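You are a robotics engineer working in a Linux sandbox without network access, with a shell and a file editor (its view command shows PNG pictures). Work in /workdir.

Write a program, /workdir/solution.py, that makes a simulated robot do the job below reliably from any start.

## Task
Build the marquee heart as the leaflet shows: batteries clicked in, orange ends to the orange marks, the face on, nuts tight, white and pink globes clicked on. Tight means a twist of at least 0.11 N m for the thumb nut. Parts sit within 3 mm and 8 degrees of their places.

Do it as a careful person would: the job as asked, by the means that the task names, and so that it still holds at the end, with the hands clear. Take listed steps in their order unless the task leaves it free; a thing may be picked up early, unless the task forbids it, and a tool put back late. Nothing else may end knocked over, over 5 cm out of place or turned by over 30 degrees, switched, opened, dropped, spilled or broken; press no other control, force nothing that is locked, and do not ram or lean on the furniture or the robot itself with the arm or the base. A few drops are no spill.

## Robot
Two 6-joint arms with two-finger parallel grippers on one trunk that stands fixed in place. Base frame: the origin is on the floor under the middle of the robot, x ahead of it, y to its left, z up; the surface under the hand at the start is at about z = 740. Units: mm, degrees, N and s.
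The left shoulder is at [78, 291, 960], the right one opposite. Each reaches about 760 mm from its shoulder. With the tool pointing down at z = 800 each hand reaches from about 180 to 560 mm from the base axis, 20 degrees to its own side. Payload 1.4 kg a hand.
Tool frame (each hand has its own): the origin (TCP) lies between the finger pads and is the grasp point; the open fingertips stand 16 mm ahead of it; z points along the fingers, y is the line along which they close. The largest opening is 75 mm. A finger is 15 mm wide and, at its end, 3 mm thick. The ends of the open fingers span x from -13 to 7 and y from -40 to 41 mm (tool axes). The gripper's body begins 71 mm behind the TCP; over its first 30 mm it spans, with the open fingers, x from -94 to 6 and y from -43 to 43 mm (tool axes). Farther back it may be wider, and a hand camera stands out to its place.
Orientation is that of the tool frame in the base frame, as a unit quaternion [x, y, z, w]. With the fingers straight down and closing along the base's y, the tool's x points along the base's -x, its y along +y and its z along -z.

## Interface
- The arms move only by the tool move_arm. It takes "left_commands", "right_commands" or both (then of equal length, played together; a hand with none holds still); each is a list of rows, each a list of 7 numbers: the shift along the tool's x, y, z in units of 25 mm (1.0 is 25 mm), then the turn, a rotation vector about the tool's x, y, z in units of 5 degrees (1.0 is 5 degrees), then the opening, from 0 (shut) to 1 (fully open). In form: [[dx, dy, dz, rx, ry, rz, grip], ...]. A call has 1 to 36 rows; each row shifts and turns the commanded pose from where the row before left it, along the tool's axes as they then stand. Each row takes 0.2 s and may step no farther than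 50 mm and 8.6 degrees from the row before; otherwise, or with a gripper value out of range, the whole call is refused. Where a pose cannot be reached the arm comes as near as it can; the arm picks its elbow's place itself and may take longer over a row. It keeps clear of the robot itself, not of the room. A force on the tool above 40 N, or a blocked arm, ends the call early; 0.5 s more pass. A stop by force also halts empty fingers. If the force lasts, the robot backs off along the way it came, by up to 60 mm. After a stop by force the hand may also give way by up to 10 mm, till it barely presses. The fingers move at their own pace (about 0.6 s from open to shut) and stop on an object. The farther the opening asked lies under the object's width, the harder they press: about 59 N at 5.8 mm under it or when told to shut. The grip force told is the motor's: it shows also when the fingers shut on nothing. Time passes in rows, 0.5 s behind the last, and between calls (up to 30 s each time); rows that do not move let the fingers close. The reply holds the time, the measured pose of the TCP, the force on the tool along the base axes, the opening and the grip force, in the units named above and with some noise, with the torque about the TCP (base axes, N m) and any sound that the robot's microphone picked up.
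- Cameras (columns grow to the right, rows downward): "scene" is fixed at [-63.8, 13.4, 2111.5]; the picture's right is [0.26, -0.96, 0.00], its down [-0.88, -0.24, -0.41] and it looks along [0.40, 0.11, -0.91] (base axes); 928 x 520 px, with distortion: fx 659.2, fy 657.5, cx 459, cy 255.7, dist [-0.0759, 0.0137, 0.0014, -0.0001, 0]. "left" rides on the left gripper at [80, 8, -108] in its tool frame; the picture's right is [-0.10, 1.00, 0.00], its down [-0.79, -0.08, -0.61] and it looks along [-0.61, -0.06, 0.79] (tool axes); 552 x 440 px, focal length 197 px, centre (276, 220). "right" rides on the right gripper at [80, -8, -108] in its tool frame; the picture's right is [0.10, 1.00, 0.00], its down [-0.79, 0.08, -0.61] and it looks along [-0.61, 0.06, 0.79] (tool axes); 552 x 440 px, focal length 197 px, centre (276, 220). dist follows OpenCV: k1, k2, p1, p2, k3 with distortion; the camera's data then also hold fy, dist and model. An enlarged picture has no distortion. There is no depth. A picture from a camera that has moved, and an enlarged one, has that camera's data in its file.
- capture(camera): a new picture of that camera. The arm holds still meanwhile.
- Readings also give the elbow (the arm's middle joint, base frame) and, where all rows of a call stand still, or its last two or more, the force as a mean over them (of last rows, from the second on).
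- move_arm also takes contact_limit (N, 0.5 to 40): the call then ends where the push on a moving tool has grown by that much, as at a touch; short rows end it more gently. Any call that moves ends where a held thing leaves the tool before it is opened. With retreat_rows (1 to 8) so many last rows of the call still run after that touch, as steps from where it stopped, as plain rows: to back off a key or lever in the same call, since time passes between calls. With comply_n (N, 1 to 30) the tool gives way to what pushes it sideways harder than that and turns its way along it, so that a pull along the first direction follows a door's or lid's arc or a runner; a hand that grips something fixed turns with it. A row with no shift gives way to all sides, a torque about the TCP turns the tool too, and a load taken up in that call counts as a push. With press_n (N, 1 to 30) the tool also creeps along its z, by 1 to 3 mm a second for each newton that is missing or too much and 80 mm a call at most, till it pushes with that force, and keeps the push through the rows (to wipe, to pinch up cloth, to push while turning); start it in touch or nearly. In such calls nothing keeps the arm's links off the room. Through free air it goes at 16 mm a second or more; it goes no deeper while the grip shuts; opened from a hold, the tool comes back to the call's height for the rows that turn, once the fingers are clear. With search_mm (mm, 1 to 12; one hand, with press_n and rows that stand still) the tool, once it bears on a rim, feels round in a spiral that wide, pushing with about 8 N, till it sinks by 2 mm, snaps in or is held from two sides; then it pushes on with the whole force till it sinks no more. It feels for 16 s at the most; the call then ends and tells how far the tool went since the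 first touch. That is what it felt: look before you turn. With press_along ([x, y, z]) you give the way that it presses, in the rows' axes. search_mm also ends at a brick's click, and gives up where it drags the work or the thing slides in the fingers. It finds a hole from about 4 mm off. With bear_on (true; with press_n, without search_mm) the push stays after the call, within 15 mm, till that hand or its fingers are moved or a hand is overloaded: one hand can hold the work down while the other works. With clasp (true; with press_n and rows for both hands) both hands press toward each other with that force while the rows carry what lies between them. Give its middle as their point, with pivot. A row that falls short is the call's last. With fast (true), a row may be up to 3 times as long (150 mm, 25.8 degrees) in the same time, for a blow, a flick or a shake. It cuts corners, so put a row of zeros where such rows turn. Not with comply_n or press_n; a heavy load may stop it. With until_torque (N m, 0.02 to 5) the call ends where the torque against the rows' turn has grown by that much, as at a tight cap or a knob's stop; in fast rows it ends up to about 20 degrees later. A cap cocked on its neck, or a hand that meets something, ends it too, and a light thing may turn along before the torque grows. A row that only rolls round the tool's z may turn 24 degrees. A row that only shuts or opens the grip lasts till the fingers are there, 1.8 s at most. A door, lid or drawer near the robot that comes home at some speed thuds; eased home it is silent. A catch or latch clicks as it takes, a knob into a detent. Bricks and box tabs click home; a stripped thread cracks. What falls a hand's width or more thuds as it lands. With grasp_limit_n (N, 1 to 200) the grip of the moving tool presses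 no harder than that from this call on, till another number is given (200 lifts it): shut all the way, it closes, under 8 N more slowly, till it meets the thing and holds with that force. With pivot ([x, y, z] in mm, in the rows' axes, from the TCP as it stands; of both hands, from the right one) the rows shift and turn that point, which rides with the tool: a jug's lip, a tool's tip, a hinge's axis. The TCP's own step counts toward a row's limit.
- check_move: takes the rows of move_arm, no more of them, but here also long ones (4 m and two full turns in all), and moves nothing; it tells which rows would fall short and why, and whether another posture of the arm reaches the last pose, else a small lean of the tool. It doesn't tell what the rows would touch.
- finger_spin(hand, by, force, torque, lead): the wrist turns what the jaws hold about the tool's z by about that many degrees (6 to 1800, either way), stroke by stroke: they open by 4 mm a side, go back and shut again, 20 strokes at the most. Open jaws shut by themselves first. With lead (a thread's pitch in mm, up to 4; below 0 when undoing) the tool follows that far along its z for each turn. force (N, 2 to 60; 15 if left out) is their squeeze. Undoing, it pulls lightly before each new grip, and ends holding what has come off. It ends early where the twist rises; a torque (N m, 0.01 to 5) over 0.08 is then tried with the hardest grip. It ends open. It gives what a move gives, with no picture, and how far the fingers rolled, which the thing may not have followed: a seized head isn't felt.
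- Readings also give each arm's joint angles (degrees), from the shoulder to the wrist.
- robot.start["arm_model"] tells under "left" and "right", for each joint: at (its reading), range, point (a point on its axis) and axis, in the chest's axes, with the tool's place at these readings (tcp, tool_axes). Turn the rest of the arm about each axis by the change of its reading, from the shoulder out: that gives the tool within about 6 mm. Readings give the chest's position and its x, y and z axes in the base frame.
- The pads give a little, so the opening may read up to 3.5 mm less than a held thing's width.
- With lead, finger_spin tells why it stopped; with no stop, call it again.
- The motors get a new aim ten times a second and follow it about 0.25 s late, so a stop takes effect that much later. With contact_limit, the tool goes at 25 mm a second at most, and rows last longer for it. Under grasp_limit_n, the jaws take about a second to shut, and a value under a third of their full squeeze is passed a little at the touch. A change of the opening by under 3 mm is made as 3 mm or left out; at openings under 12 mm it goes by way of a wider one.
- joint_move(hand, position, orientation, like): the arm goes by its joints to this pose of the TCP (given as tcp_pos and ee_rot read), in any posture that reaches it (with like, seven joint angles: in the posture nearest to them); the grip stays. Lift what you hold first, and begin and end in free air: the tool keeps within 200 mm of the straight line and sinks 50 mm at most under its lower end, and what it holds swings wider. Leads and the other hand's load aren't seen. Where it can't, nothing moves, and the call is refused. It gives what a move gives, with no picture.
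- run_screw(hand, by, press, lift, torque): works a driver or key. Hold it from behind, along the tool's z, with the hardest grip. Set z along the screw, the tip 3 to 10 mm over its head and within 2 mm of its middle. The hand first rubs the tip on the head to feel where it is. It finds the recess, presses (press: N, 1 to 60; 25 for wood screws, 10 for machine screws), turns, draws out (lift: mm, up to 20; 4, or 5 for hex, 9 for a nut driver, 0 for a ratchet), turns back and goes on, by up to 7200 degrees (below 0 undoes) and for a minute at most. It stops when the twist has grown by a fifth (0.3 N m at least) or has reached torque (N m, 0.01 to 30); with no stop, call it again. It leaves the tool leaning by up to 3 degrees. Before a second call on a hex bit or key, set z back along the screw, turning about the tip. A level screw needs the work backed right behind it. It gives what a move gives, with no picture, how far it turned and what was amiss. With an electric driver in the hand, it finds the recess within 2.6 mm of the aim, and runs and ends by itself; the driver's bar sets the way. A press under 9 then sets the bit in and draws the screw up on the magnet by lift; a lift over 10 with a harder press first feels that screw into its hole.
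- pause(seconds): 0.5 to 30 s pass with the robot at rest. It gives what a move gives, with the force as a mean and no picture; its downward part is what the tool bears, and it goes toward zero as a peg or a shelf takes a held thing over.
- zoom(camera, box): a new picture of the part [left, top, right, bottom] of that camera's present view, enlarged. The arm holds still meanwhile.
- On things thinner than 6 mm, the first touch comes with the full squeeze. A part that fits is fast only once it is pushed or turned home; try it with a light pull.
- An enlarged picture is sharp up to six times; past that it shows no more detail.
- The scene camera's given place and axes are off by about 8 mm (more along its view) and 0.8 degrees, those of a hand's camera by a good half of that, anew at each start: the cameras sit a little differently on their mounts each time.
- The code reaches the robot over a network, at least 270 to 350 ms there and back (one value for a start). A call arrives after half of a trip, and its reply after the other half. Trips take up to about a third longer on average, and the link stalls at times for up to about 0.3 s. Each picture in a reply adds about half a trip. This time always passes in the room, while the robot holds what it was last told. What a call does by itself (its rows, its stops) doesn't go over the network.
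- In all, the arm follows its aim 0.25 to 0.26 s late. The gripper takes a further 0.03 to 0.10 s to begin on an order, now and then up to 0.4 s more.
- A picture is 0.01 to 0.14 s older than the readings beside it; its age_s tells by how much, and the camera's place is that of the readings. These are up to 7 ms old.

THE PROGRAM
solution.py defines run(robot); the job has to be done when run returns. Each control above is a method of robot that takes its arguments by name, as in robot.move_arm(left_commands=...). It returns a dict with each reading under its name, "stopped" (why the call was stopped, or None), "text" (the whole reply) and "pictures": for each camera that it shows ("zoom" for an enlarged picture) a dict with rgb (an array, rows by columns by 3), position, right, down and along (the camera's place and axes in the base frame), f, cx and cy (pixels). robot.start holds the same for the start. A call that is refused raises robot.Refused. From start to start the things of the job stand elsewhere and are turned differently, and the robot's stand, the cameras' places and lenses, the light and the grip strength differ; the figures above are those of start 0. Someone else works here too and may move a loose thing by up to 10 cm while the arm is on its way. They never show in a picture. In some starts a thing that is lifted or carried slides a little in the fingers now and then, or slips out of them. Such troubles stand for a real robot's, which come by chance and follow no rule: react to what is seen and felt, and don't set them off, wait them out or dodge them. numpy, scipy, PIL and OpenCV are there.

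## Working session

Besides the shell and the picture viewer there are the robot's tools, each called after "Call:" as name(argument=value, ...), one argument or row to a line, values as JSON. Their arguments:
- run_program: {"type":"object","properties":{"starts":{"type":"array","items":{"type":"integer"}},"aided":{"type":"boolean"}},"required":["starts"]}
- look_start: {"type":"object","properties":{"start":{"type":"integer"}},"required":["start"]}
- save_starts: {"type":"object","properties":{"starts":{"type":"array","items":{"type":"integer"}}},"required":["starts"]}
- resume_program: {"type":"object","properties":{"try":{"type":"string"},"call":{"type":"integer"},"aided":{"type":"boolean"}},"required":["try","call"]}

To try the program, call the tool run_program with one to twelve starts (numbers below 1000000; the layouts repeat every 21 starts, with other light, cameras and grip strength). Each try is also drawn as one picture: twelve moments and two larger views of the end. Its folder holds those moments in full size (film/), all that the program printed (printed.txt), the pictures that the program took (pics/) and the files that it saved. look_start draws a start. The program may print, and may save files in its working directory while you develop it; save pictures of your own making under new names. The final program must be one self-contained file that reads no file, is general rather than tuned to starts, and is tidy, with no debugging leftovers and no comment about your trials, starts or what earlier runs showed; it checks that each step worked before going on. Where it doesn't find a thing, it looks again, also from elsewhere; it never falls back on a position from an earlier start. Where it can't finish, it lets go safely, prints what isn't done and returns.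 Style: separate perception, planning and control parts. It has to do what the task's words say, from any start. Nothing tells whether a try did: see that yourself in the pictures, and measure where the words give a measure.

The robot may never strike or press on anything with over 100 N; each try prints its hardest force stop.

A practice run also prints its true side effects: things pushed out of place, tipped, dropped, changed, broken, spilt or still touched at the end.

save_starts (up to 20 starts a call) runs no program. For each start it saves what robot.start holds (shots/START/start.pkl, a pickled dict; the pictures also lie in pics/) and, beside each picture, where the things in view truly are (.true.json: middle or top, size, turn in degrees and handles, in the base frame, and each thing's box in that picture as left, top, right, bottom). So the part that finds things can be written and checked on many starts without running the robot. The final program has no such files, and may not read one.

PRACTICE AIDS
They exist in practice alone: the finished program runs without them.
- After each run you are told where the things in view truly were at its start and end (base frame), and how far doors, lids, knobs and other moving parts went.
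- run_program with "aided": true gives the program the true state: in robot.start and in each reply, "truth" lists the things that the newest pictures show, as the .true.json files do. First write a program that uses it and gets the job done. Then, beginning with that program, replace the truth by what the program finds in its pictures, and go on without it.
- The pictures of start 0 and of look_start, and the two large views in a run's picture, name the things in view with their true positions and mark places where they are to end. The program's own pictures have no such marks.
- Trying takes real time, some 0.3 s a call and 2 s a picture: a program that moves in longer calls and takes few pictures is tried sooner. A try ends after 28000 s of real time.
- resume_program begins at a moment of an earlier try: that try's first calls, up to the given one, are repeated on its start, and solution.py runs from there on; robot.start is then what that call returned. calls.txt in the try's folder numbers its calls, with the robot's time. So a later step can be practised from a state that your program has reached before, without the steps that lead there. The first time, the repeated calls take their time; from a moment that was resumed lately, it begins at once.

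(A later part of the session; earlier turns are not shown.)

```bash
cd /workdir && wc -l src/*.py dev/*.py && cat src/10_geometry.py
```

```text
   335 src/10_geometry.py
   548 src/20_perception.py
   342 src/30_planning.py
   134 src/40_control.py
   133 src/50_job.py
    19 dev/e1.py
    22 dev/e2.py
    49 dev/e3.py
    38 dev/e4.py
    34 dev/e5.py
    40 dev/e6.py
    21 dev/e7.py
    88 dev/e8.py
    17 dev/e9.py
    48 dev/geo.py
    81 dev/kin.py
    53 dev/load.py
    52 dev/log.py
    15 dev/mock.py
    25 dev/models.py
     6 dev/recal.py
    18 dev/t_close.py
    17 dev/t_stock.py
  2135 total
"""Builds the marquee heart: batteries, face, thumb nuts, white globes, pink globes.

Parts of this file: geometry and models, perception, planning, control, the job.
Lengths are in mm, angles in radians, and poses are 4 x 4 matrices in the base frame.
"""
from dataclasses import dataclass, field
from functools import cache
from itertools import product

import cv2
import numpy as np
from scipy import ndimage
from scipy.optimize import least_squares
from scipy.spatial.transform import Rotation

cv2.setNumThreads(1)

# ======================================================================================
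# Geometry and models
# ======================================================================================

DEG = np.pi / 180
X, Y, Z = np.eye(3)
TABLE = 740.0
GRID_ORIGIN, GRID_SHAPE = np.array([60, -680]), (840, 1480)  # maps of the table: 1 mm cells, x by y
GRID = np.int16(np.stack(np.indices(GRID_SHAPE), -1) + GRID_ORIGIN)
WALL = 255  # on a map, this height stands for any height


def length(v):
    return np.linalg.norm(v, axis=-1)


def unit(v):
    v = np.asarray(v, float)
    return v / np.maximum(length(v), 1e-9)[..., None]


def turn(vector):
    """Rotation matrices of rotation vectors."""
    vector = np.asarray(vector, float)
    return Rotation.from_rotvec(vector.reshape(-1, 3)).as_matrix().reshape(*vector.shape[:-1], 3, 3)


def about(axis, angle):
    return turn(np.asarray(angle, float)[..., None] * axis)


def turn_vector(rotation):
    return Rotation.from_matrix(rotation.reshape(-1, 3, 3)).as_rotvec().reshape(rotation.shape[:-1])


def angle_between(a, b):
    return np.arctan2(length(np.cross(a, b)), np.sum(a * b, -1))


def swing(a, b):
    """The shortest rotation that takes direction a to direction b."""
    return about(unit(np.cross(a, b)), angle_between(a, b))


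def frame(rotation=np.eye(3), position=(0, 0, 0)):
    position = np.asarray(position, float)
    pose = np.zeros(np.broadcast_shapes(rotation.shape[:-2], position.shape[:-1]) + (4, 4))
    pose[..., :3, :3], pose[..., :3, 3], pose[..., 3, 3] = rotation, position, 1
    return pose


def frame_along(axis, position):
    """A pose whose z is the given axis and whose y is level."""
    axis = unit(axis)
    side = unit(np.cross(Z, axis + 1e-6 * X))
    return frame(np.stack([np.cross(side, axis), side, axis], -1), position)


def rot(pose):
    return pose[..., :3, :3]


def pos(pose):
    return pose[..., :3, 3]


def axis_of(pose):
    return pose[..., :3, 2]


def yaw_of(pose):
    return np.arctan2(pose[..., 1, 0], pose[..., 0, 0])


def inverse(pose):
    back = np.swapaxes(rot(pose), -1, -2)
    return frame(back, -(back @ pos(pose)[..., None])[..., 0])


def shifted(pose, offset):
    return frame(rot(pose), pos(pose) + offset)


def nudged(pose, twist):
    """The pose shifted by twist[:3] and turned about its own origin by twist[3:]."""
    return frame(turn(twist[..., 3:]) @ rot(pose), pos(pose) + twist[..., :3])


def twist_between(start, end):
    return np.concatenate([pos(end) - pos(start),
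                           turn_vector(rot(end) @ np.swapaxes(rot(start), -1, -2))], -1)


def carry(pose, points):
    """Points given in a pose's own frame (or in each of many poses), in the outer frame."""
    points = np.asarray(points, float)
    if points.ndim == 1:
        return rot(pose) @ points + pos(pose)
    return points @ np.swapaxes(rot(pose), -1, -2) + pos(pose)[..., None, :]


def at_height(xy, z):
    xy = np.asarray(xy, float)[..., :2]
    return np.concatenate([xy, np.broadcast_to(z, xy.shape[:-1])[..., None]], -1)


def on_map(layer, points):
    cells = np.round(np.asarray(points)[..., :2] - GRID_ORIGIN).astype(int)
    return layer.ravel()[np.ravel_multi_index((cells[..., 0], cells[..., 1]), GRID_SHAPE, mode="clip")]


def in_trunk(points):
    """Which points are over the room that the robot keeps free round its trunk and shoulders."""
    return points[..., 0] < np.interp(np.abs(points[..., 1]), (190, 260, 360, 400), (160, 105, 105, 0))


def circle(count):
    angles = np.arange(count) * 2 * np.pi / count
    return np.c_[np.cos(angles), np.sin(angles)]


def lathe(*rings, centre=(0, 0), count=28):
    """Corner points of a convex solid of revolution with these (radius, z) rings."""
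    return np.concatenate([at_height(circle(count) * r + centre, z) for r, z in rings])


def block(xs, ys, zs):
    return np.array(list(product(xs, ys, zs)), float)


def prism(corners, low, high):
    return np.r_[at_height(corners, low), at_height(corners, high)]


def mirrored(half):
    """Completes the right half of a heart figure, listed from the tip to the notch."""
    return np.array(half + [(-x, y) for x, y in half[::-1] if x > 0])


def along_polygon(corners, spacing):
    """Points along an anticlockwise polygon, with its outward normals."""
    points, normals = [], []
    for a, b in zip(corners, np.roll(corners, -1, 0)):
        count = max(1, round(length(b - a) / spacing))
        points += [a + (b - a) * (i + 0.5) / count for i in range(count)]
        normals += [unit([b[1] - a[1], a[0] - b[0]])] * count
    return np.array(points), np.array(normals)


# The kit. Box and face have their origin in the middle of the underside and the tip toward -y.
LOBE = (52.06, 39.11) + 65.94 * circle(24)[np.arange(-3, 10)]
OUTLINE = mirrored([(0.0, -109.2), (6.85, -106.46), *LOBE, (0.0, 78.75)])
POSTS = mirrored([(0.0, -74.35), (30.45, -41.54), (60.92, -8.72), (88.37, 26.21), (78.54, 67.23),
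                  (36.98, 74.42), (0.0, 51.88)])
STUDS = np.array([(0.0, -33.0), (52.05, 33.05), (-52.05, 33.05)])
HOLDERS = np.array([(0.0, -8.0), (0.0, 27.8)])
BOX_WALL, BOX_FLOOR, BOX_HEIGHT = 3.8, 5.0, 26.8
FACE_WALL, FACE_PLATE, FACE_HEIGHT = 3.8, 4.0, 18.0
DECK = BOX_HEIGHT + FACE_PLATE
POST_RADIUS, POST_SHOULDER, POST_TIP_RADIUS, POST_TOP = 4.5, 36.8, 2.5, 39.3
LED_RADIUS, LED_TOP = 2.6, 39.8
STUD_RADIUS, STUD_TOP = 3.0, 37.8
POST_HOLE, STUD_HOLE = 5.43, 3.56
HOLDER_FLOOR, HOLDER_TOP, HOLDER_GAP, HOLDER_END = 7.8, 18.8, 12.5, 29.0

# Loose parts have their z along their axis: a globe's from the neck to the ball (origin in the
# middle of the ball), a battery's toward its orange end.
BALL, NECK_RADIUS, NECK_END = 12.45, 7.65, 19.6
NUT_RADIUS, NUT_HALF, NUT_BORE = 10.1, 7.0, 3.0
CELL_RADIUS, CELL_HALF, CELL_BAND = 6.85, 24.1, 9.0
BOARD_HEIGHT, PEG_HEIGHT = 8.0, 6.0

# The hand, in the tool frame.
FULL_OPENING = 75.0
TOOL_DOWN = np.diag([-1.0, 1.0, -1.0])


def finger_section(z):
    """A finger's least x and its thickness at this z."""
    return -4.5 - 0.85 * (16 - z), np.interp(z, (-54, -10, 16), (23, 7, 3))


def hand_solids(opening):
    """Corner points of the convex pieces of the hand that its own camera can see."""
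    solids = [block((-94, 8), (-47, 47), (-63, -95)), block((-74, -14), (-30, 30), (-90, -150))]
    for side, span in product((-1, 1), ((16, -10), (-10, -54, -70))):
        corners = []
        for z in span:
            back, thick = finger_section(z)
            corners += product((back, 6), (side * opening / 2, side * (opening / 2 + thick)), [z])
        solids.append(np.array(corners))
    return solids


class ArmModel:
    """Kinematics of one arm, with the errors of its readings and of its camera's mount.

    Joints: base, shoulder, elbow, wrist pitch, wrist yaw, roll.
    """

    LOW = np.array([-120, -88, 2, -88, -88, -118]) * DEG
    HIGH = np.array([120, 118, 175, 88, 88, 118]) * DEG
    BACKLASH = np.array([0.13, 0.01, 0.01, 0.02, 0.06, 0.01]) * DEG
    SAG = np.array([0, 0.06, 0.02, 0.47, 0.65, 0]) * DEG  # per N m of gravity
    STIFFNESS = np.array([75, 75, 75, 19, 11, 9.0])  # N m per radian
    LINKS = np.array([(20, 0, 0), (0, 0, 264), (-60, 0, 245), (0, 0, 74), (0, 0, 0), (44, 0, 166.3)])
    AXES = np.array([Z, Y, Y, Y, -X, Z])
    MASSES = ((1, 1.4, (0, 0, 132)), (2, 1.0, (-30, 0, 122)), (3, 0.47, (0, 0, 37)),
              (4, 1.1, (0, 0, 59)))  # link, kg, centre
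    # Expected size of the errors: joint zeros, sag, the camera's shift and turn, the base's.
    SPREAD = np.r_[np.array([0.5, 1, 1, 3, 1.5, 3, 0.03, 0.06, 0.12, 0.3]) * DEG,
                   [7.0] * 3, [0.4 * DEG] * 3, 14, 6, 4, np.array([0.3, 1, 0.1]) * DEG]

    def __init__(self, hand, start):
        self.hand = hand
        self.sign = 1 if hand == "left" else -1
        points = np.array(start["arm_model"][hand]["point"])
        self.nominal_base = frame(position=np.round(start["chest position"]) + at_height(points[0], points[1][2]))
        picture = start["pictures"][hand]
        self.errors = np.zeros(len(self.SPREAD))
        self.nominal_mount = inverse(self.read_pose(start)) @ camera_pose(picture)

    @property
    def base(self):
        return nudged(self.nominal_base, self.errors[16:22])

    @property
    def mount(self):
        return nudged(self.nominal_mount, self.errors[10:16])

    def chain(self, q, base):
        """Place and rotation of each link, and the pose of the tool."""
        place, rotation = np.broadcast_to(pos(base), q.shape[:-1] + (3,)), rot(base)
        turns = turn(q[..., None] * self.AXES)
        places, rotations = [], []
        for i, link in enumerate(self.LINKS):
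            rotation = rotation @ turns[..., i, :, :]
            places.append(place)
            rotations.append(rotation)
            place = place + rotation @ link
        return np.stack(places, -2), np.stack(rotations, -3), frame(rotation, place)

    def forward(self, q):
        return self.chain(q, self.base)[2]

    def jacobian(self, q, point):
        places, rotations, _ = self.chain(q, self.nominal_base)
        axes = (rotations @ self.AXES[..., None])[..., 0]
        return np.swapaxes(np.concatenate([np.cross(axes, point[..., None, :] - places), axes], -1), -1, -2)

    def overreach(self, q, point, wrench):
        """How far beyond their places the joints are commanded to put a force and a torque on a point."""
        torques = (wrench * np.repeat([1e-3, 1], 3))[..., None, :] @ self.jacobian(q, point)
        return torques[..., 0, :] * (1 / self.STIFFNESS + self.SAG)

    def solve(self, pose):
        """Joint angles for tool poses (NaN where out of reach)."""
        pose = inverse(self.base) @ pose
        wrist = carry(pose, -self.LINKS[5])
        heading = np.arctan2(wrist[..., 1], wrist[..., 0])
        local = about(Z, -heading) @ rot(pose)
        yaw = np.arcsin(np.clip(local[..., 1, 2], -1, 1))
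        pitch = np.arctan2(local[..., 0, 2], local[..., 2, 2]) % (2 * np.pi)
        roll = np.arctan2(local[..., 1, 0], local[..., 1, 1])
        out = length(wrist[..., :2]) - self.LINKS[0, 0] - self.LINKS[3, 2] * np.sin(pitch)
        up = wrist[..., 2] - self.LINKS[3, 2] * np.cos(pitch)
        upper, fore = length(self.LINKS[1:3])
        with np.errstate(invalid="ignore"):
            bend = np.arccos((out ** 2 + up ** 2 - upper ** 2 - fore ** 2) / (2 * upper * fore))
        shoulder = np.arctan2(out, up) - np.arctan2(fore * np.sin(bend), upper + fore * np.cos(bend))
        elbow = bend - np.arctan2(self.LINKS[2, 0], self.LINKS[2, 2])
        return np.stack([heading, shoulder, elbow, pitch - shoulder - elbow, yaw, roll], -1)

    def leeway(self, pose):
        """Degrees left to the nearest joint limit or to the stretched arm; below 0 if out of reach."""
        q, zeros = self.solve(pose), self.errors[:6]
        room = np.minimum(q - self.LOW - zeros.clip(min=0), self.HIGH + zeros.clip(max=0) - q) / DEG
        room[..., 2] = np.minimum(room[..., 2], (q[..., 2] / DEG - 22) / 2)
        return np.nan_to_num(room.min(-1), nan=-99.0)

    def deviation(self, q, slack):
        """True minus read joint angles. slack (-1 to 1) is the side of the backlash taken up."""
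        places, rotations, _ = self.chain(q, self.base)
        axes = (rotations @ self.AXES[..., None])[..., 0]
        torque = np.zeros(q.shape)
        for link, mass, centre in self.MASSES:
            lever = (places[..., link, :] + rotations[..., link, :, :] @ centre)[..., None, :] - places
            moment = lever[..., 0] * axes[..., 1] - lever[..., 1] * axes[..., 0]
            torque += 9.81e-3 * mass * moment * (np.arange(6) <= link)
        sag = self.SAG + np.r_[0, self.errors[6:10], 0]
        return self.errors[:6] + sag * torque - self.BACKLASH * slack

    def true_pose(self, q, slack):
        return self.forward(q + self.deviation(q, slack))

    def read_pose(self, reply):
        rotation = Rotation.from_quat(reply[self.hand + "_ee_rot"]).as_matrix()
        return frame(rotation, reply[self.hand + "_tcp_pos"])

    def read_joints(self, reply):
        """Joint angles from all the rounded readings together."""
        told = np.array(reply[self.hand + "_joint angles"])
        q = np.array([-self.sign * told[0], told[1], told[3], told[4],
                      self.sign * (told[5] - 90), -self.sign * told[6]]) * DEG
        places, _, tool = self.chain(q, self.nominal_base)
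        elbow = self.jacobian(q, places[2])[:3] * (np.arange(6) < 2)
        slopes = np.r_[self.jacobian(q, pos(tool)), elbow, np.eye(6)]
        misses = np.r_[twist_between(tool, self.read_pose(reply)),
                       reply[self.hand + "_elbow"] - places[2], np.zeros(6)]
        noise = np.repeat([0.1, 0.04 * DEG, 0.1, 0.04 * DEG, 0.04 * DEG], 3)
        return q + np.linalg.lstsq(slopes / noise[:, None], misses / noise, rcond=None)[0]


def camera_pose(picture):
    axes = np.array([picture["right"], picture["down"], picture["along"]], float).T
    return frame(Rotation.from_matrix(axes).as_matrix(), picture["position"])
```

```bash
cd /workdir && cat src/30_planning.py
```

```text
# ======================================================================================
# Planning
# ======================================================================================


class Failed(Exception):
    """A step can't be done the way it was tried."""


@cache
def hand_points(opening):
    """Points all over the hand, closest together at the fingertips."""
    camera = carry(frame(about(Y, -37.6 * DEG), (80, 0, -108)), block((-12, 12), (-22, 22), (2, -24)))
    solids = hand_solids(opening) + [camera, block((-98, -70), (-47, 47), (-68, -119)),
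                                     block((-84, -4), (-40, 40), (-150, -200))]
    points = []
    for solid in solids:
        spacing = 2.5 if solid[:, 2].max() > 0 else 7 if solid[:, 2].max() > -20 else 16
        shares = np.linspace(0, 1, 16)[:, None, None, None]
        cloud = (solid + shares * (solid[:, None] - solid)).reshape(-1, 3)
        points += [solid, cloud[np.unique(np.round(cloud / spacing), axis=0, return_index=True)[1]]]
    return np.concatenate(points)


class Relief:
    """The height of all that stands on the table, for keeping the hand clear of it."""

    MARGINS = (1, 2, 3, 5, 8, 12, 18)

    def __init__(self, ground, solids):
        heights = np.zeros(GRID_SHAPE, np.uint8)
        for solid in sorted(solids, key=lambda corners: corners[:, 2].max()):
            cells = np.round(8 * (solid[:, :2] - GRID_ORIGIN)[:, ::-1]).astype(np.int32)
            cv2.fillConvexPoly(heights, cv2.convexHull(cells), round(solid[:, 2].max() - TABLE), shift=3)
        self.heights = heights = np.maximum(heights, ground)
        self.layers = []
        for step in np.diff((0,) + self.MARGINS):
            disc = cv2.getStructuringElement(cv2.MORPH_ELLIPSE, (2 * step + 1,) * 2)
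            heights = cv2.add(cv2.dilate(heights, disc), int(step))
            self.layers.append(heights.ravel())

    def clearance(self, poses, points):
        """For each pose, the widest of the margins that its points keep (0 if none)."""
        result = []
        for some in np.array_split(poses, len(poses) // 200 + 1):
            placed = carry(some, points)
            cells = np.round(placed[..., :2] - GRID_ORIGIN).astype(int)
            cells = np.ravel_multi_index((cells[..., 0], cells[..., 1]), GRID_SHAPE, mode="clip")
            above = np.minimum(placed[..., 2] - TABLE, WALL - 1)
            result.append(sum((above >= layer[cells]).all(-1) for layer in self.layers))
        return np.take((0,) + self.MARGINS, np.concatenate(result))


def tool_turns(tilts, directions=12, headings=24):
    """Orientations of the tool: all headings, leant over by these degrees in all directions."""
    leans = np.concatenate([at_height(circle(directions if tilt else 1), 0) * tilt * DEG for tilt in tilts])
    spins = about(Z, np.arange(headings) * 2 * np.pi / headings) @ TOOL_DOWN
    return (turn(leans)[:, None] @ spins).reshape(-1, 3, 3)


def anchored(rotations, point, place):
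    """The poses with these rotations that bring a point of the tool to this place."""
    return frame(rotations, place - rotations @ np.asarray(point, float))


def line(start, goal, step):
    """Poses from start to goal (without start), a step of so many mm apart."""
    twist = twist_between(start, goal)
    count = int(max(length(twist[:3]), 300 * length(twist[3:])) / step) + 1
    return nudged(start, np.arange(1, count + 1)[:, None] / count * twist)


def paced(path, step):
    """Picks one pose for each row of a move from a dense path, slowing down toward its ends."""
    twists = twist_between(path[:-1], path[1:])
    gone = np.cumsum(np.maximum(length(twists[:, :3]), 300 * length(twists[:, 3:])))
    steps = np.minimum(step, 7 + 0.9 * np.minimum(gone, gone[-1] - gone))
    rows = np.cumsum(np.diff(gone, prepend=0) / steps)
    marks = np.linspace(0, rows[-1], int(rows[-1]) + 2)[1:-1]
    return path[np.r_[np.searchsorted(rows, marks) + 1, -1]]


def route(model, relief, points, start, goal):
    """A dense path of the tool: up as far as needed, across, and down."""
    ends = model.solve(np.array([start, goal]))
    if np.isnan(ends).any():
        raise Failed("the place is out of reach")
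    shares = np.linspace(0, 1, 3 + int(np.abs(ends[1] - ends[0]).sum() / (2 * DEG)))[:, None]
    swung = model.forward(ends[0] + shares * (ends[1] - ends[0]))
    straight = frame(rot(swung), pos(start) + shares * (pos(goal) - pos(start)))
    for across, height in product((straight, swung), range(20, 240, 8)):
        across = frame(rot(across), np.maximum(pos(across), (-np.inf, -np.inf, TABLE + height)))
        path = np.concatenate([[start], line(start, across[0], 3), across, line(across[-1], goal, 3)])
        leeway = model.leeway(path)
        if leeway.min() >= min(leeway[0] - 1, 0) and relief.clearance(across, points).min() >= 12:
            return path
    raise Failed("there is no free way")


@dataclass
class Grip:
    """How a kind of thing is taken."""
    width: float  # of the thing between the fingers
    force: float
    holds: np.ndarray  # its poses in the tool frame
    costs: np.ndarray  # of each hold
    gaps: np.ndarray  # for each hold, how far the fingers open to get round the thing
    spins: int = 72  # how many turns about its own axis are tried
    cant: float = 3 * DEG  # how far the line between the fingers may be off the level


def leaning(degrees):
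    """Turns of a thing in the tool frame: upright under an upright tool, then leant about the tool's y."""
    return about(Y, np.asarray(degrees) * DEG) @ TOOL_DOWN


def make_grips():
    lean, skew = np.array(list(product(np.arange(-142.5, 143, 7.5), range(-75, 76, 15)))).T
    globe = Grip(2 * BALL, 25, frame(leaning(lean) @ about(X, skew * DEG), (-1, 0, 8.5)),
                 np.interp(abs(skew), (0, 15, 30, 45), (0, 0.1, 0.5, 2)), np.interp(abs(skew), (15, 45), (35, 48)))

    def by_fingertips(lean, depth, aside=0):
        """Holds in which the fingers' lowest corner is at a depth under the thing's origin."""
        angle = np.minimum(np.abs(lean), 45) * DEG
        rise = 5 * np.cos(angle) + 5.5 * np.sin(angle) - depth
        return frame(leaning(lean), (0, 0, 11)) @ frame(position=aside * X - rise[:, None] * Z)

    lean = np.arange(-45, 46, 7.5)
    nut = Grip(2 * NUT_RADIUS, 25, by_fingertips(lean, 4), 0 * lean, 0 * lean + 31)

    lean = np.arange(-30, 31, 7.5)
    holds = np.concatenate([by_fingertips(lean, 4, aside) @ frame(about(Y, way * np.pi / 2))
                            for aside in (1, 3, 5) for way in (-1, 1)])
    battery = Grip(2 * CELL_RADIUS, 45, holds, np.zeros(len(holds)), np.full(len(holds), 23), cant=21 * DEG)

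    points, normals = along_polygon(inset(OUTLINE, FACE_WALL / 2), 14)
    arms = points - (0, 14)
    twisting = np.abs(arms[:, 0] * normals[:, 1] - arms[:, 1] * normals[:, 0])
    costs = twisting / 40 + (points[:, 1] > -10) + length(arms) / 100
    usable = (twisting < 42) & (np.abs(points[:, 0]) > 22)
    walls = frame(about(Z, np.arctan2(-normals[:, 0], normals[:, 1])), at_height(points, FACE_HEIGHT))[usable]
    pinches = by_fingertips(np.arange(-30, 31, 10), 11)
    holds = np.concatenate([pinch @ frame(about(Z, half)) @ inverse(walls) for pinch in pinches for half in (0, np.pi)])
    face = Grip(FACE_WALL, 200, holds, np.resize(costs[usable], len(holds)), np.full(len(holds), 15), 1, 25 * DEG)
    return {"white globe": globe, "pink globe": globe, "nut": nut, "battery": battery, "face": face}


GRIPS = make_grips()


def way_out(tools):
    """The direction nearest to upward in which the open fingers slide off a thing."""
    across = tools[..., :3, 1]
    return unit(Z - across * across[..., 2:])


def ways_to_hold(grip, pose):
    """The tool poses that hold a thing at this pose from above, and the number of the hold of each."""
    spun = pose @ frame(about(Z, np.arange(grip.spins) * 2 * np.pi / grip.spins))
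    up = spun[:, 2, :3] @ np.swapaxes(rot(grip.holds), 1, 2)
    hold, spin = np.nonzero((np.abs(up[..., 1]) < np.sin(grip.cant)) & (up[..., 2] < -0.5) & (up[..., 0] < 0.75))
    return spun[spin] @ inverse(grip.holds[hold]), hold


def strain(model, tools):
    """A cost for tool poses that grows with their tilt and toward the limits of the arm."""
    leeway = np.minimum(model.leeway(tools), model.leeway(shifted(tools, 50 * Z)) + 1)
    return np.where(leeway > 1.5, 4 / np.maximum(leeway, 1), np.inf) + 1.5 * (1 + tools[:, 2, 2])


def crowding(relief, tools, gaps):
    """A cost for tool poses that grows as the hand, opened by these gaps, comes near to anything."""
    costs = np.zeros(len(tools))
    for gap in set(gaps):
        points, these = hand_points(gap), gaps == gap
        tips = relief.clearance(tools[these], points[points[:, 2] > -12])
        rest = relief.clearance(tools[these], points[points[:, 2] <= -12])
        costs[these] = np.where((tips > 0) & (rest > 2), 1.5 / tips.clip(1) ** 2 + 3 / rest.clip(1), np.inf)
    return costs


class Station:
    """A pose of a thing with, for each arm and hold, the best tool pose for having it there."""

    def __init__(self, models, grip, pose, surcharge=0.0, gap=FULL_OPENING):
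        self.grip, self.pose, self.checked = grip, pose, False
        self.gaps = np.minimum(grip.gaps, gap)
        self.tools, self.holds = ways_to_hold(grip, pose)
        self.prices = np.array([strain(model, self.tools) for model in models])
        self.prices += (surcharge + np.zeros((len(models), len(grip.holds))))[:, self.holds]
        self.tabulate()

    def tabulate(self):
        self.costs = np.full((len(self.prices), len(self.grip.holds)), np.inf)
        for costs, prices in zip(self.costs, self.prices):
            np.minimum.at(costs, self.holds, prices)

    def check(self, relief):
        """Adds what the things around it cost."""
        live = np.isfinite(self.prices).any(0)
        self.prices[:, live] += crowding(relief, self.tools[live], self.gaps[self.holds[live]])
        self.checked = True
        self.tabulate()

    def tool(self, arm, hold):
        return self.tools[np.argmin(np.where(self.holds == hold, self.prices[arm], np.inf))]


@dataclass
class Transfer:
    """One arm takes a thing up and puts it down."""
    arm: int
    hold: int
    source: Station
    target: Station
    cost: float  # of the whole chain of transfers that begins with this one


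def plan_transfer(relief, sources, rests, goal, last_legs):
    """The first transfer of the cheapest chain from a source, by way of any rests, to the goal.

    last_legs tells from which poses a thing may be taken straight to the goal.
    """
    stations = sources + rests + [goal]
    direct = np.array([0 if last_legs(station.pose) else np.inf for station in stations])
    while True:
        costs = np.array([(station.costs + (1 + goal.grip.costs) / 2).ravel() for station in stations], np.float32)
        legs = np.array([(row + costs).min(1) for row in costs])
        legs[:, :len(sources)] = np.inf
        legs[:, -1] += direct
        remaining = np.r_[np.full(len(stations) - 1, np.inf), 0]
        for _ in range(5):
            remaining[:-1] = (legs + remaining)[:-1].min(1)
        chain = [np.argmin(remaining[:len(sources)])]
        if np.isinf(remaining[chain[0]]):
            raise Failed("no hand can get at it")
        while stations[chain[-1]] is not goal:
            chain.append(np.argmin(legs[chain[-1]] + remaining))
        unchecked = [stations[i] for i in chain if not stations[i].checked]
        if not unchecked:
            arm, hold = np.unravel_index(np.argmin(costs[chain[0]] + costs[chain[1]]), goal.costs.shape)
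            return Transfer(arm, hold, stations[chain[0]], stations[chain[1]], remaining[chain[0]])
        for station in unchecked:
            station.check(relief)


def free_spots(scene, relief, count=7):
    """Points on the table and the boards with room round them, each with the radius of that room."""
    uneven = (relief.heights != scene.level) | (cv2.morphologyEx(scene.level, cv2.MORPH_GRADIENT, np.ones((3, 3))) > 0)
    room = distance_from(uneven)[::4, ::4]
    x, y = np.moveaxis(GRID[::4, ::4], -1, 0)
    usable = (room > 17) & (x > scene.front + 55) & (x < 600) & (np.abs(y) < 480)
    merit = np.minimum(room, 60) + 0.3 * np.minimum(x - scene.front, 120) - 0.15 * np.abs(x - 400) - 0.1 * np.abs(y)
    found = []
    for lane in np.linspace(-390, 390, count):
        here = usable & (np.abs(y - lane) < 65)
        for _ in range(2 if abs(lane) < 150 else 1):
            if here.any():
                best = np.unravel_index(np.argmax(np.where(here, merit, -np.inf)), here.shape)
                found.append((np.array([x[best], y[best], TABLE + scene.level[::4, ::4][best]]), room[best]))
                here &= np.hypot(x - x[best], y - y[best]) > 70
    return found


def resting_poses(kind, spots):
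    """The poses in which a thing can be put down on its way, each with a cost."""
    poses = []
    for spot, room in spots:
        cost = 4 / room
        if kind == "nut":
            poses.append((frame(position=spot + NUT_HALF * Z), cost))
        if "globe" in kind:
            poses.append((frame(position=spot + NECK_END * Z), cost))
        if kind != "face" and room > 38:
            height = GRIPS[kind].width / 2
            poses += [(frame_along(axis, spot + height * Z), cost + 0.3) for axis in at_height(circle(12), 0)]
    return poses


def starting_poses(thing):
    """The poses by which a thing may be taken. A nut on its side need only be put down nearly flat."""
    if thing.kind != "nut":
        return [thing.pose]
    if abs(thing.axis[2]) > 0.5:
        return [frame_along(thing.axis * np.sign(thing.axis[2]), thing.centre)]
    return [frame_along(side * unit(thing.axis * (1, 1, 0)) + rise * Z, thing.centre)
            for side in (-1, 1) for rise in (0, 0.35)]


def aligned(tool, hold, goal, point, share=1.0):
    """The tool pose nearest to this one that gives a held thing the goal's axis (or a share of the turn
    to it) and brings a point of the thing to where the goal has it."""
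    correction = turn(share * turn_vector(swing(rot(tool) @ axis_of(hold), axis_of(goal))))
    return anchored(correction @ rot(tool), carry(hold, point), carry(goal, point))


def turning_range(model, relief, tool, centre, gap):
    """The tool poses of the widest free stroke about an upright axis through centre, clockwise."""
    turns = about(Z, np.arange(72, -73, -8) * DEG)
    tools = frame(turns @ rot(tool), centre + turns @ (pos(tool) - centre))
    free = (strain(model, tools) < 1.5) & np.isfinite(crowding(relief, tools, np.full(len(tools), gap)))
    free[len(free) // 2] = True
    runs = ndimage.label(free)[0]
    return tools[runs == runs[len(free) // 2]]


def viewpoints(model, relief, target, pixel_row, distances, margin=18):
    """Tool poses that have the target in the middle of a row of the picture, and their lines of sight."""
    sight = rot(model.mount) @ unit([0, pixel_row - 220, 197])
    turns = tool_turns((0, 10, 20, 30, 40, 50))
    poses = np.concatenate([anchored(turns, pos(model.mount) + far * sight, target) for far in distances])
    poses = poses[model.leeway(poses) > 5]
    poses = poses[relief.clearance(poses, hand_points(FULL_OPENING)) >= margin]
    return poses, rot(poses) @ sight


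def survey_pose(model, relief, target):
    poses, sights = viewpoints(model, relief, target, 120, (330, 390))
    return poses[np.argmin(sights[:, 2] - 0.3 * poses[:, 1, 1] + poses[:, 2, 3] / 2000)]


def calibration_poses(model, relief, target, count):
    """A round of viewpoints that differ as much as they can in all the joints."""
    poses, sights = viewpoints(model, relief, target + 18 * Z, 160, (230, 290, 370))
    poses = poses[(sights[:, 2] < -np.cos(48 * DEG)) & (poses[:, 2, 3] > TABLE + 95)]
    q = model.solve(poses) * (2, 2, 2, 1.5, 1.5, 0.7)
    chosen = [np.argmin(length(q - q.mean(0)))]
    while len(chosen) < count:
        chosen.append(np.argmax(length(q[:, None] - q[chosen]).min(1) - length(pos(poses) - target) / 300))
    for i in range(1, count):
        chosen[i:] = sorted(chosen[i:], key=lambda k: length(q[k] - q[chosen[i - 1]]))
    return poses[chosen]


def zoom_box(model, lens, tool, points, least=184):
    """The part of the hand camera's picture that holds these points."""
    seen = carry(inverse(tool @ model.mount), points)
    pixels = seen[:, :2] / np.maximum(seen[:, 2:], 1) * lens["f"] + (lens["cx"], lens["cy"])
    low, high = np.clip([pixels.min(0), pixels.max(0)], 0, PICTURE)
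    size = PICTURE * np.clip(((high - low) / PICTURE).max(), least / PICTURE[0], 1)
    corner = np.clip((low + high - size) / 2, 0, PICTURE - size)
    return [round(v) for v in np.r_[corner, corner + size]]
```

```bash
cd /workdir && cat src/40_control.py src/50_job.py
```

```text
# ======================================================================================
# Control
# ======================================================================================


class Stopped(Failed):
    """The robot ended a move early."""


def downward(*forces):
    return np.outer(forces, [0, 0, -1, 0, 0, 0])


class Arm:
    """Moves one arm to true poses, allowing for the errors of its readings and for its friction.

    It pushes by commanding each joint beyond its place, as far as that joint's softness calls for.
    """

    def __init__(self, robot, hand):
        self.robot, self.hand = robot, hand
        self.model = ArmModel(hand, robot.start)
        self.lens = robot.start["pictures"][hand]
        self.friction = np.array([0.22, 0.7, 0.5, 0.3, 0.33, 0.28]) * DEG
        self.slack = np.zeros(6)
        self.q = self.aim = self.model.read_joints(robot.start)  # read and commanded joint angles
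        self.doubt = np.ones(6)  # how far the next reading may revise the commanded angles
        self.grip, self.heard = 1.0, ""
        self.note(robot.start)

    @property
    def pose(self):
        return self.model.true_pose(self.q, self.slack)

    def moved_to(self, q):
        self.slack = np.clip(self.slack + (q - self.q) / self.model.BACKLASH, -1, 1)
        self.q = q

    def note(self, reply):
        self.reply = reply
        self.moved_to(self.model.read_joints(reply))
        self.opening = reply[self.hand + "_grip_width"]
        self.force = np.array(reply[self.hand + "_ft_force"])
        self.torque = np.array(reply[self.hand + "_wrist_torque"])

    def send(self, rows, **options):
        for first in range(0, len(rows), 36):
            commands = [[*map(float, row), self.grip] for row in rows[first:first + 36]]
            reply = self.robot.move_arm(**{self.hand + "_commands": commands}, **options)
            self.heard += str(reply.get("heard", ""))
            if any("out of reach" in reading for reading in reply):
                self.doubt = np.ones(6)
            if reply["stopped"]:
                break
        return reply

    def rows_through(self, aims):
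        poses = self.model.chain(np.array([self.aim, *aims]), self.model.nominal_base)[2]
        poses = np.concatenate([poses[:1]] + [line(a, b, 44.5) for a, b in zip(poses, poses[1:])])
        steps = inverse(poses[:-1]) @ poses[1:]
        return np.c_[pos(steps) / 25, turn_vector(rot(steps)) / (5 * DEG)]

    def joints_for(self, poses):
        """The readings at which the tool truly has these poses."""
        q = self.model.solve(np.asarray(poses))
        if np.isnan(q).any():
            raise Failed("the place is out of reach")
        return q - self.model.deviation(q - self.model.errors[:6], 0)

    def command(self, aims, hold, **options):
        reply = self.send(np.r_[self.rows_through(aims), np.zeros((hold, 6))], **options)
        if reply["stopped"]:
            self.note(reply)
            self.aim, self.doubt = self.q, np.ones(6)
            raise Stopped(reply["stopped"])
        self.aim = [self.aim, *aims][-1]
        return reply

    def follow(self, poses, touching=False):
        """Runs through these poses, one a row."""
        q, slack, aims, track = self.q, self.slack, [], []
        for goal in self.joints_for(poses):
            miss = goal + self.model.BACKLASH * slack - q
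            way = np.sign(miss) * (np.abs(miss) > 0.03 * DEG)
            slack = np.where(way, way, slack)
            q = np.where(way, goal + self.model.BACKLASH * slack, q)
            aims.append(q + way * self.friction)
            track.append(q)
        reply = self.command(aims, 1)
        if not touching:
            lag = self.model.read_joints(reply) - q
            self.learn(np.array(track) + np.linspace(0, lag, len(track) + 1)[1:], way)
        self.note(reply)

    def settle(self, pose, point, tolerance=0.5, tries=4):
        """Corrects the tool's pose till a point that rides with it is within a tolerance, seen from above."""
        for _ in range(tries):
            miss = carry(self.pose, point) - carry(pose, point)
            if length(miss * (1, 1, 0.4)) < tolerance:
                break
            self.follow([pose])

    def push(self, poses, point, wrenches, hold=1):
        """Puts forces (N) and torques (N m) on a point that rides with the tool, one a row."""
        q = self.joints_for(poses)
        self.note(self.command(q + self.model.overreach(q, carry(poses, point), wrenches), hold))

    def set_fingers(self, gap, **options):
        self.grip = gap / FULL_OPENING
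        self.note(self.command([], 2, **options))

    def learn(self, track, way):
        """Joints that slid up to the end of a move show their friction and where the command stands."""
        slid = np.zeros(6)
        for q in track:
            slid = 0.7 * slid + q - self.q
            self.moved_to(q)
        sliding = slid * way > 0.3 * DEG
        lag = self.aim - self.q
        surplus = lag - np.where(sliding, way * self.friction, lag.clip(-self.friction, self.friction))
        self.friction += 0.06 * sliding * (self.doubt < 0.4) * np.clip(way * surplus, -0.3 * DEG, 0.3 * DEG)
        self.aim = self.aim - self.doubt * surplus
        self.doubt = np.where(sliding, np.maximum(self.doubt / (1 + self.doubt), 0.06), self.doubt)

    def look(self, points=None, least=184):
        """A picture, enlarged to show these points if any are given."""
        if points is None:
            picture = self.robot.capture(camera=self.hand)["pictures"][self.hand]
        else:
            box = zoom_box(self.model, self.lens, self.pose, points, least)
            picture = self.robot.zoom(camera=self.hand, box=box)["pictures"]["zoom"]
        tool = camera_pose(picture) @ inverse(self.model.nominal_mount)
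        self.q = self.model.solve(self.model.base @ inverse(self.model.nominal_base) @ tool)
        return View(picture, grey_of(self.lens["rgb"]), self.model, self.q, self.slack, self.opening)
# ======================================================================================
# The job
# ======================================================================================

PARTS = {"battery": 2, "nut": 3, "white globe": 6, "pink globe": 6}


class Workbench:
    """Both arms at the table: getting about, looking, taking things up and putting them down."""

    def __init__(self, robot):
        self.arms = [Arm(robot, "left"), Arm(robot, "right")]
        self.models = [arm.model for arm in self.arms]
        self.arm = self.arms[1]  # the one at work; the other is kept out of its way
        self.scene = Scene()
        self.held = self.hold = None  # the thing in the hand and its pose in the tool frame

    def relief(self, without=None):
        things = [thing for thing in self.scene.things if thing not in (without, self.held)]
        return Relief(self.scene.ground, [solid for thing in things for solid in thing.bulk])

    def go(self, pose, gap=None):
        points = hand_points(round(max(self.arm.opening, gap or 0)))
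        if self.held:
            points = np.concatenate([points, *(solid[::3] for solid in Thing(self.held.kind, self.hold).bulk)])
        if gap:
            self.arm.grip = gap / FULL_OPENING
        self.arm.follow(paced(route(self.arm.model, self.relief(), points, self.arm.pose, pose), 24 if self.held else 40))

    def slide(self, pose, step=10, touching=False):
        self.arm.follow(line(self.arm.pose, pose, step), touching)

    def park(self):
        model = self.arm.model
        self.go(model.forward(np.array([25 * model.sign, -15, 108, 76, 0, 0]) * DEG))

    def use(self, arm):
        if arm is not self.arm:
            self.park()
            self.arm = arm

    def survey(self):
        """Pictures of the whole table."""
        views = []
        for arm, rows in zip(self.arms, ((420, 190), (-60, -320))):
            self.use(arm)
            for y, xs in zip(rows, ((290, 460, 650), (650, 460, 290))):
                for x in xs:
                    target = np.array([x, y, TABLE])
                    self.go(survey_pose(arm.model, self.relief(), target), FULL_OPENING)
                    views += [arm.look(target[None], 276), arm.look()]
        return views[::2] + views[1::2]

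    def get_ready(self):
        """Finds the box and the face, calibrates both arms on them, and takes stock of the table."""
        views = self.survey()
        scene = self.scene
        scene.box, scene.face = (locate_heart(views, kind) for kind in ("box", "face"))
        scene.map_table(views)
        sightings = {scene.box: [], scene.face: []}
        for arm, thing, count in ((1, scene.box, 8), (0, scene.box, 8), (0, scene.face, 3)):
            self.use(self.arms[arm])
            for pose in calibration_poses(self.arm.model, self.relief(), thing.centre, count):
                self.go(pose)
                view = self.arm.look(thing.centre + at_height(135 * circle(12), 20))
                sighting = find_heart(view, thing.kind, thing.centre, 120)
                if sighting.share > 0.55:
                    sightings[thing].append(sighting)
        for _ in range(2):
            scene.box.pose, scene.face.pose = calibrate(self.models, list(sightings.values()))
            for thing, seen in sightings.items():
                for sighting in seen:
                    sighting.view.place()
                seen[:] = [fit([s.view], SHAPES[thing.kind], thing.pose, spread_of(3, 3, 1, 1)) for s in seen]
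        for view in views:
            view.place()
        scene.map_table(views)
        for kind, count in PARTS.items():
            scene.parts += scene.spot_things(views, kind)[:count]

    def look_from(self, point, distance, away_from=None):
        """Brings the camera to a steep view of a point, or to one at an angle to a given line of sight."""
        model = self.arm.model
        poses, sights = viewpoints(model, self.relief(), point, 150, (distance, 1.3 * distance, 1.7 * distance), 12)
        if not len(poses):
            raise Failed("the place can't be looked at")
        costs = (2 * sights[:, 2] + length(pos(poses @ model.mount) - point) / distance
                 + 0.2 * length(model.solve(poses) - self.arm.q))
        if away_from is not None:
            costs += 4 * np.maximum(30 * DEG - angle_between(sights, away_from), 0)
        self.go(poses[np.argmin(costs)], None if self.held else FULL_OPENING)

    def refresh(self, thing):
        """Looks at a part from where the hand is. Returns whether it is still about there."""
        view = self.arm.look(thing.centre + at_height(45 * circle(4), 0), 120)
        others = self.scene.solids_near(thing.centre, 70, but=[thing])
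        near = sorted(spots(view, thing.kind, thing.centre, 24), key=lambda spot: length(spot - thing.centre))
        for spot in near + [thing.centre]:
            seen = identify([view], thing.kind, spot, others)
            if seen:
                earlier = [old for old in thing.views if in_line(view, seen.centre, thing.centre, 4)]
                earlier = sorted(earlier, key=lambda old: length(old.eye - view.eye))[-1:]
                seen = earlier and identify([*earlier, view], thing.kind, seen.centre, others) or seen
                thing.pose, thing.quality, thing.views = seen.pose, seen.quality, [*earlier, view]
                return True
        return False

    def take(self, thing, tool):
        """From above the thing: down to this tool pose, grip, and up again."""
        grip, above = GRIPS[thing.kind], self.arm.pose
        self.slide(shifted(tool, 25 * way_out(tool)))
        self.slide(tool, 7)
        self.arm.settle(tool, (0, 0, 10), 1.0, 2)
        self.hold = inverse(self.arm.pose) @ thing.pose
        self.arm.set_fingers(0, grasp_limit_n=grip.force)
        self.held, thing.views = thing, []
        self.slide(shifted(tool, (above - tool)[2, 3] * Z), 8)

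    def measure_hold(self):
        """Looks how the held thing sits in the fingers."""
        kind, guess = self.held.kind, self.arm.pose @ self.hold
        view = self.arm.look(np.concatenate(Thing(kind, guess).solids), 130)
        seen = fit([view], SHAPES[kind], guess, spread_of(3, 3, 8, 8), reaches=(5, 4, 3, 2, 1))
        self.hold = inverse(view.tool) @ seen.pose
        return seen

    def measure(self, kind, pose):
        """The pose of the box, the face or the two together, as seen from where the hand is."""
        view = self.arm.look(carry(pose, at_height(OUTLINE, 30)))
        others = self.scene.solids_near(pos(pose), 150, but=[self.scene.box, self.scene.face, self.held])
        if self.held:
            view.hide(Thing(self.held.kind, view.tool @ self.hold).bulk)
        return fit([view], SHAPES[kind], pose, spread_of(4, 1.5, 0.3, 2), others, (6, 4, 2, 1))
```

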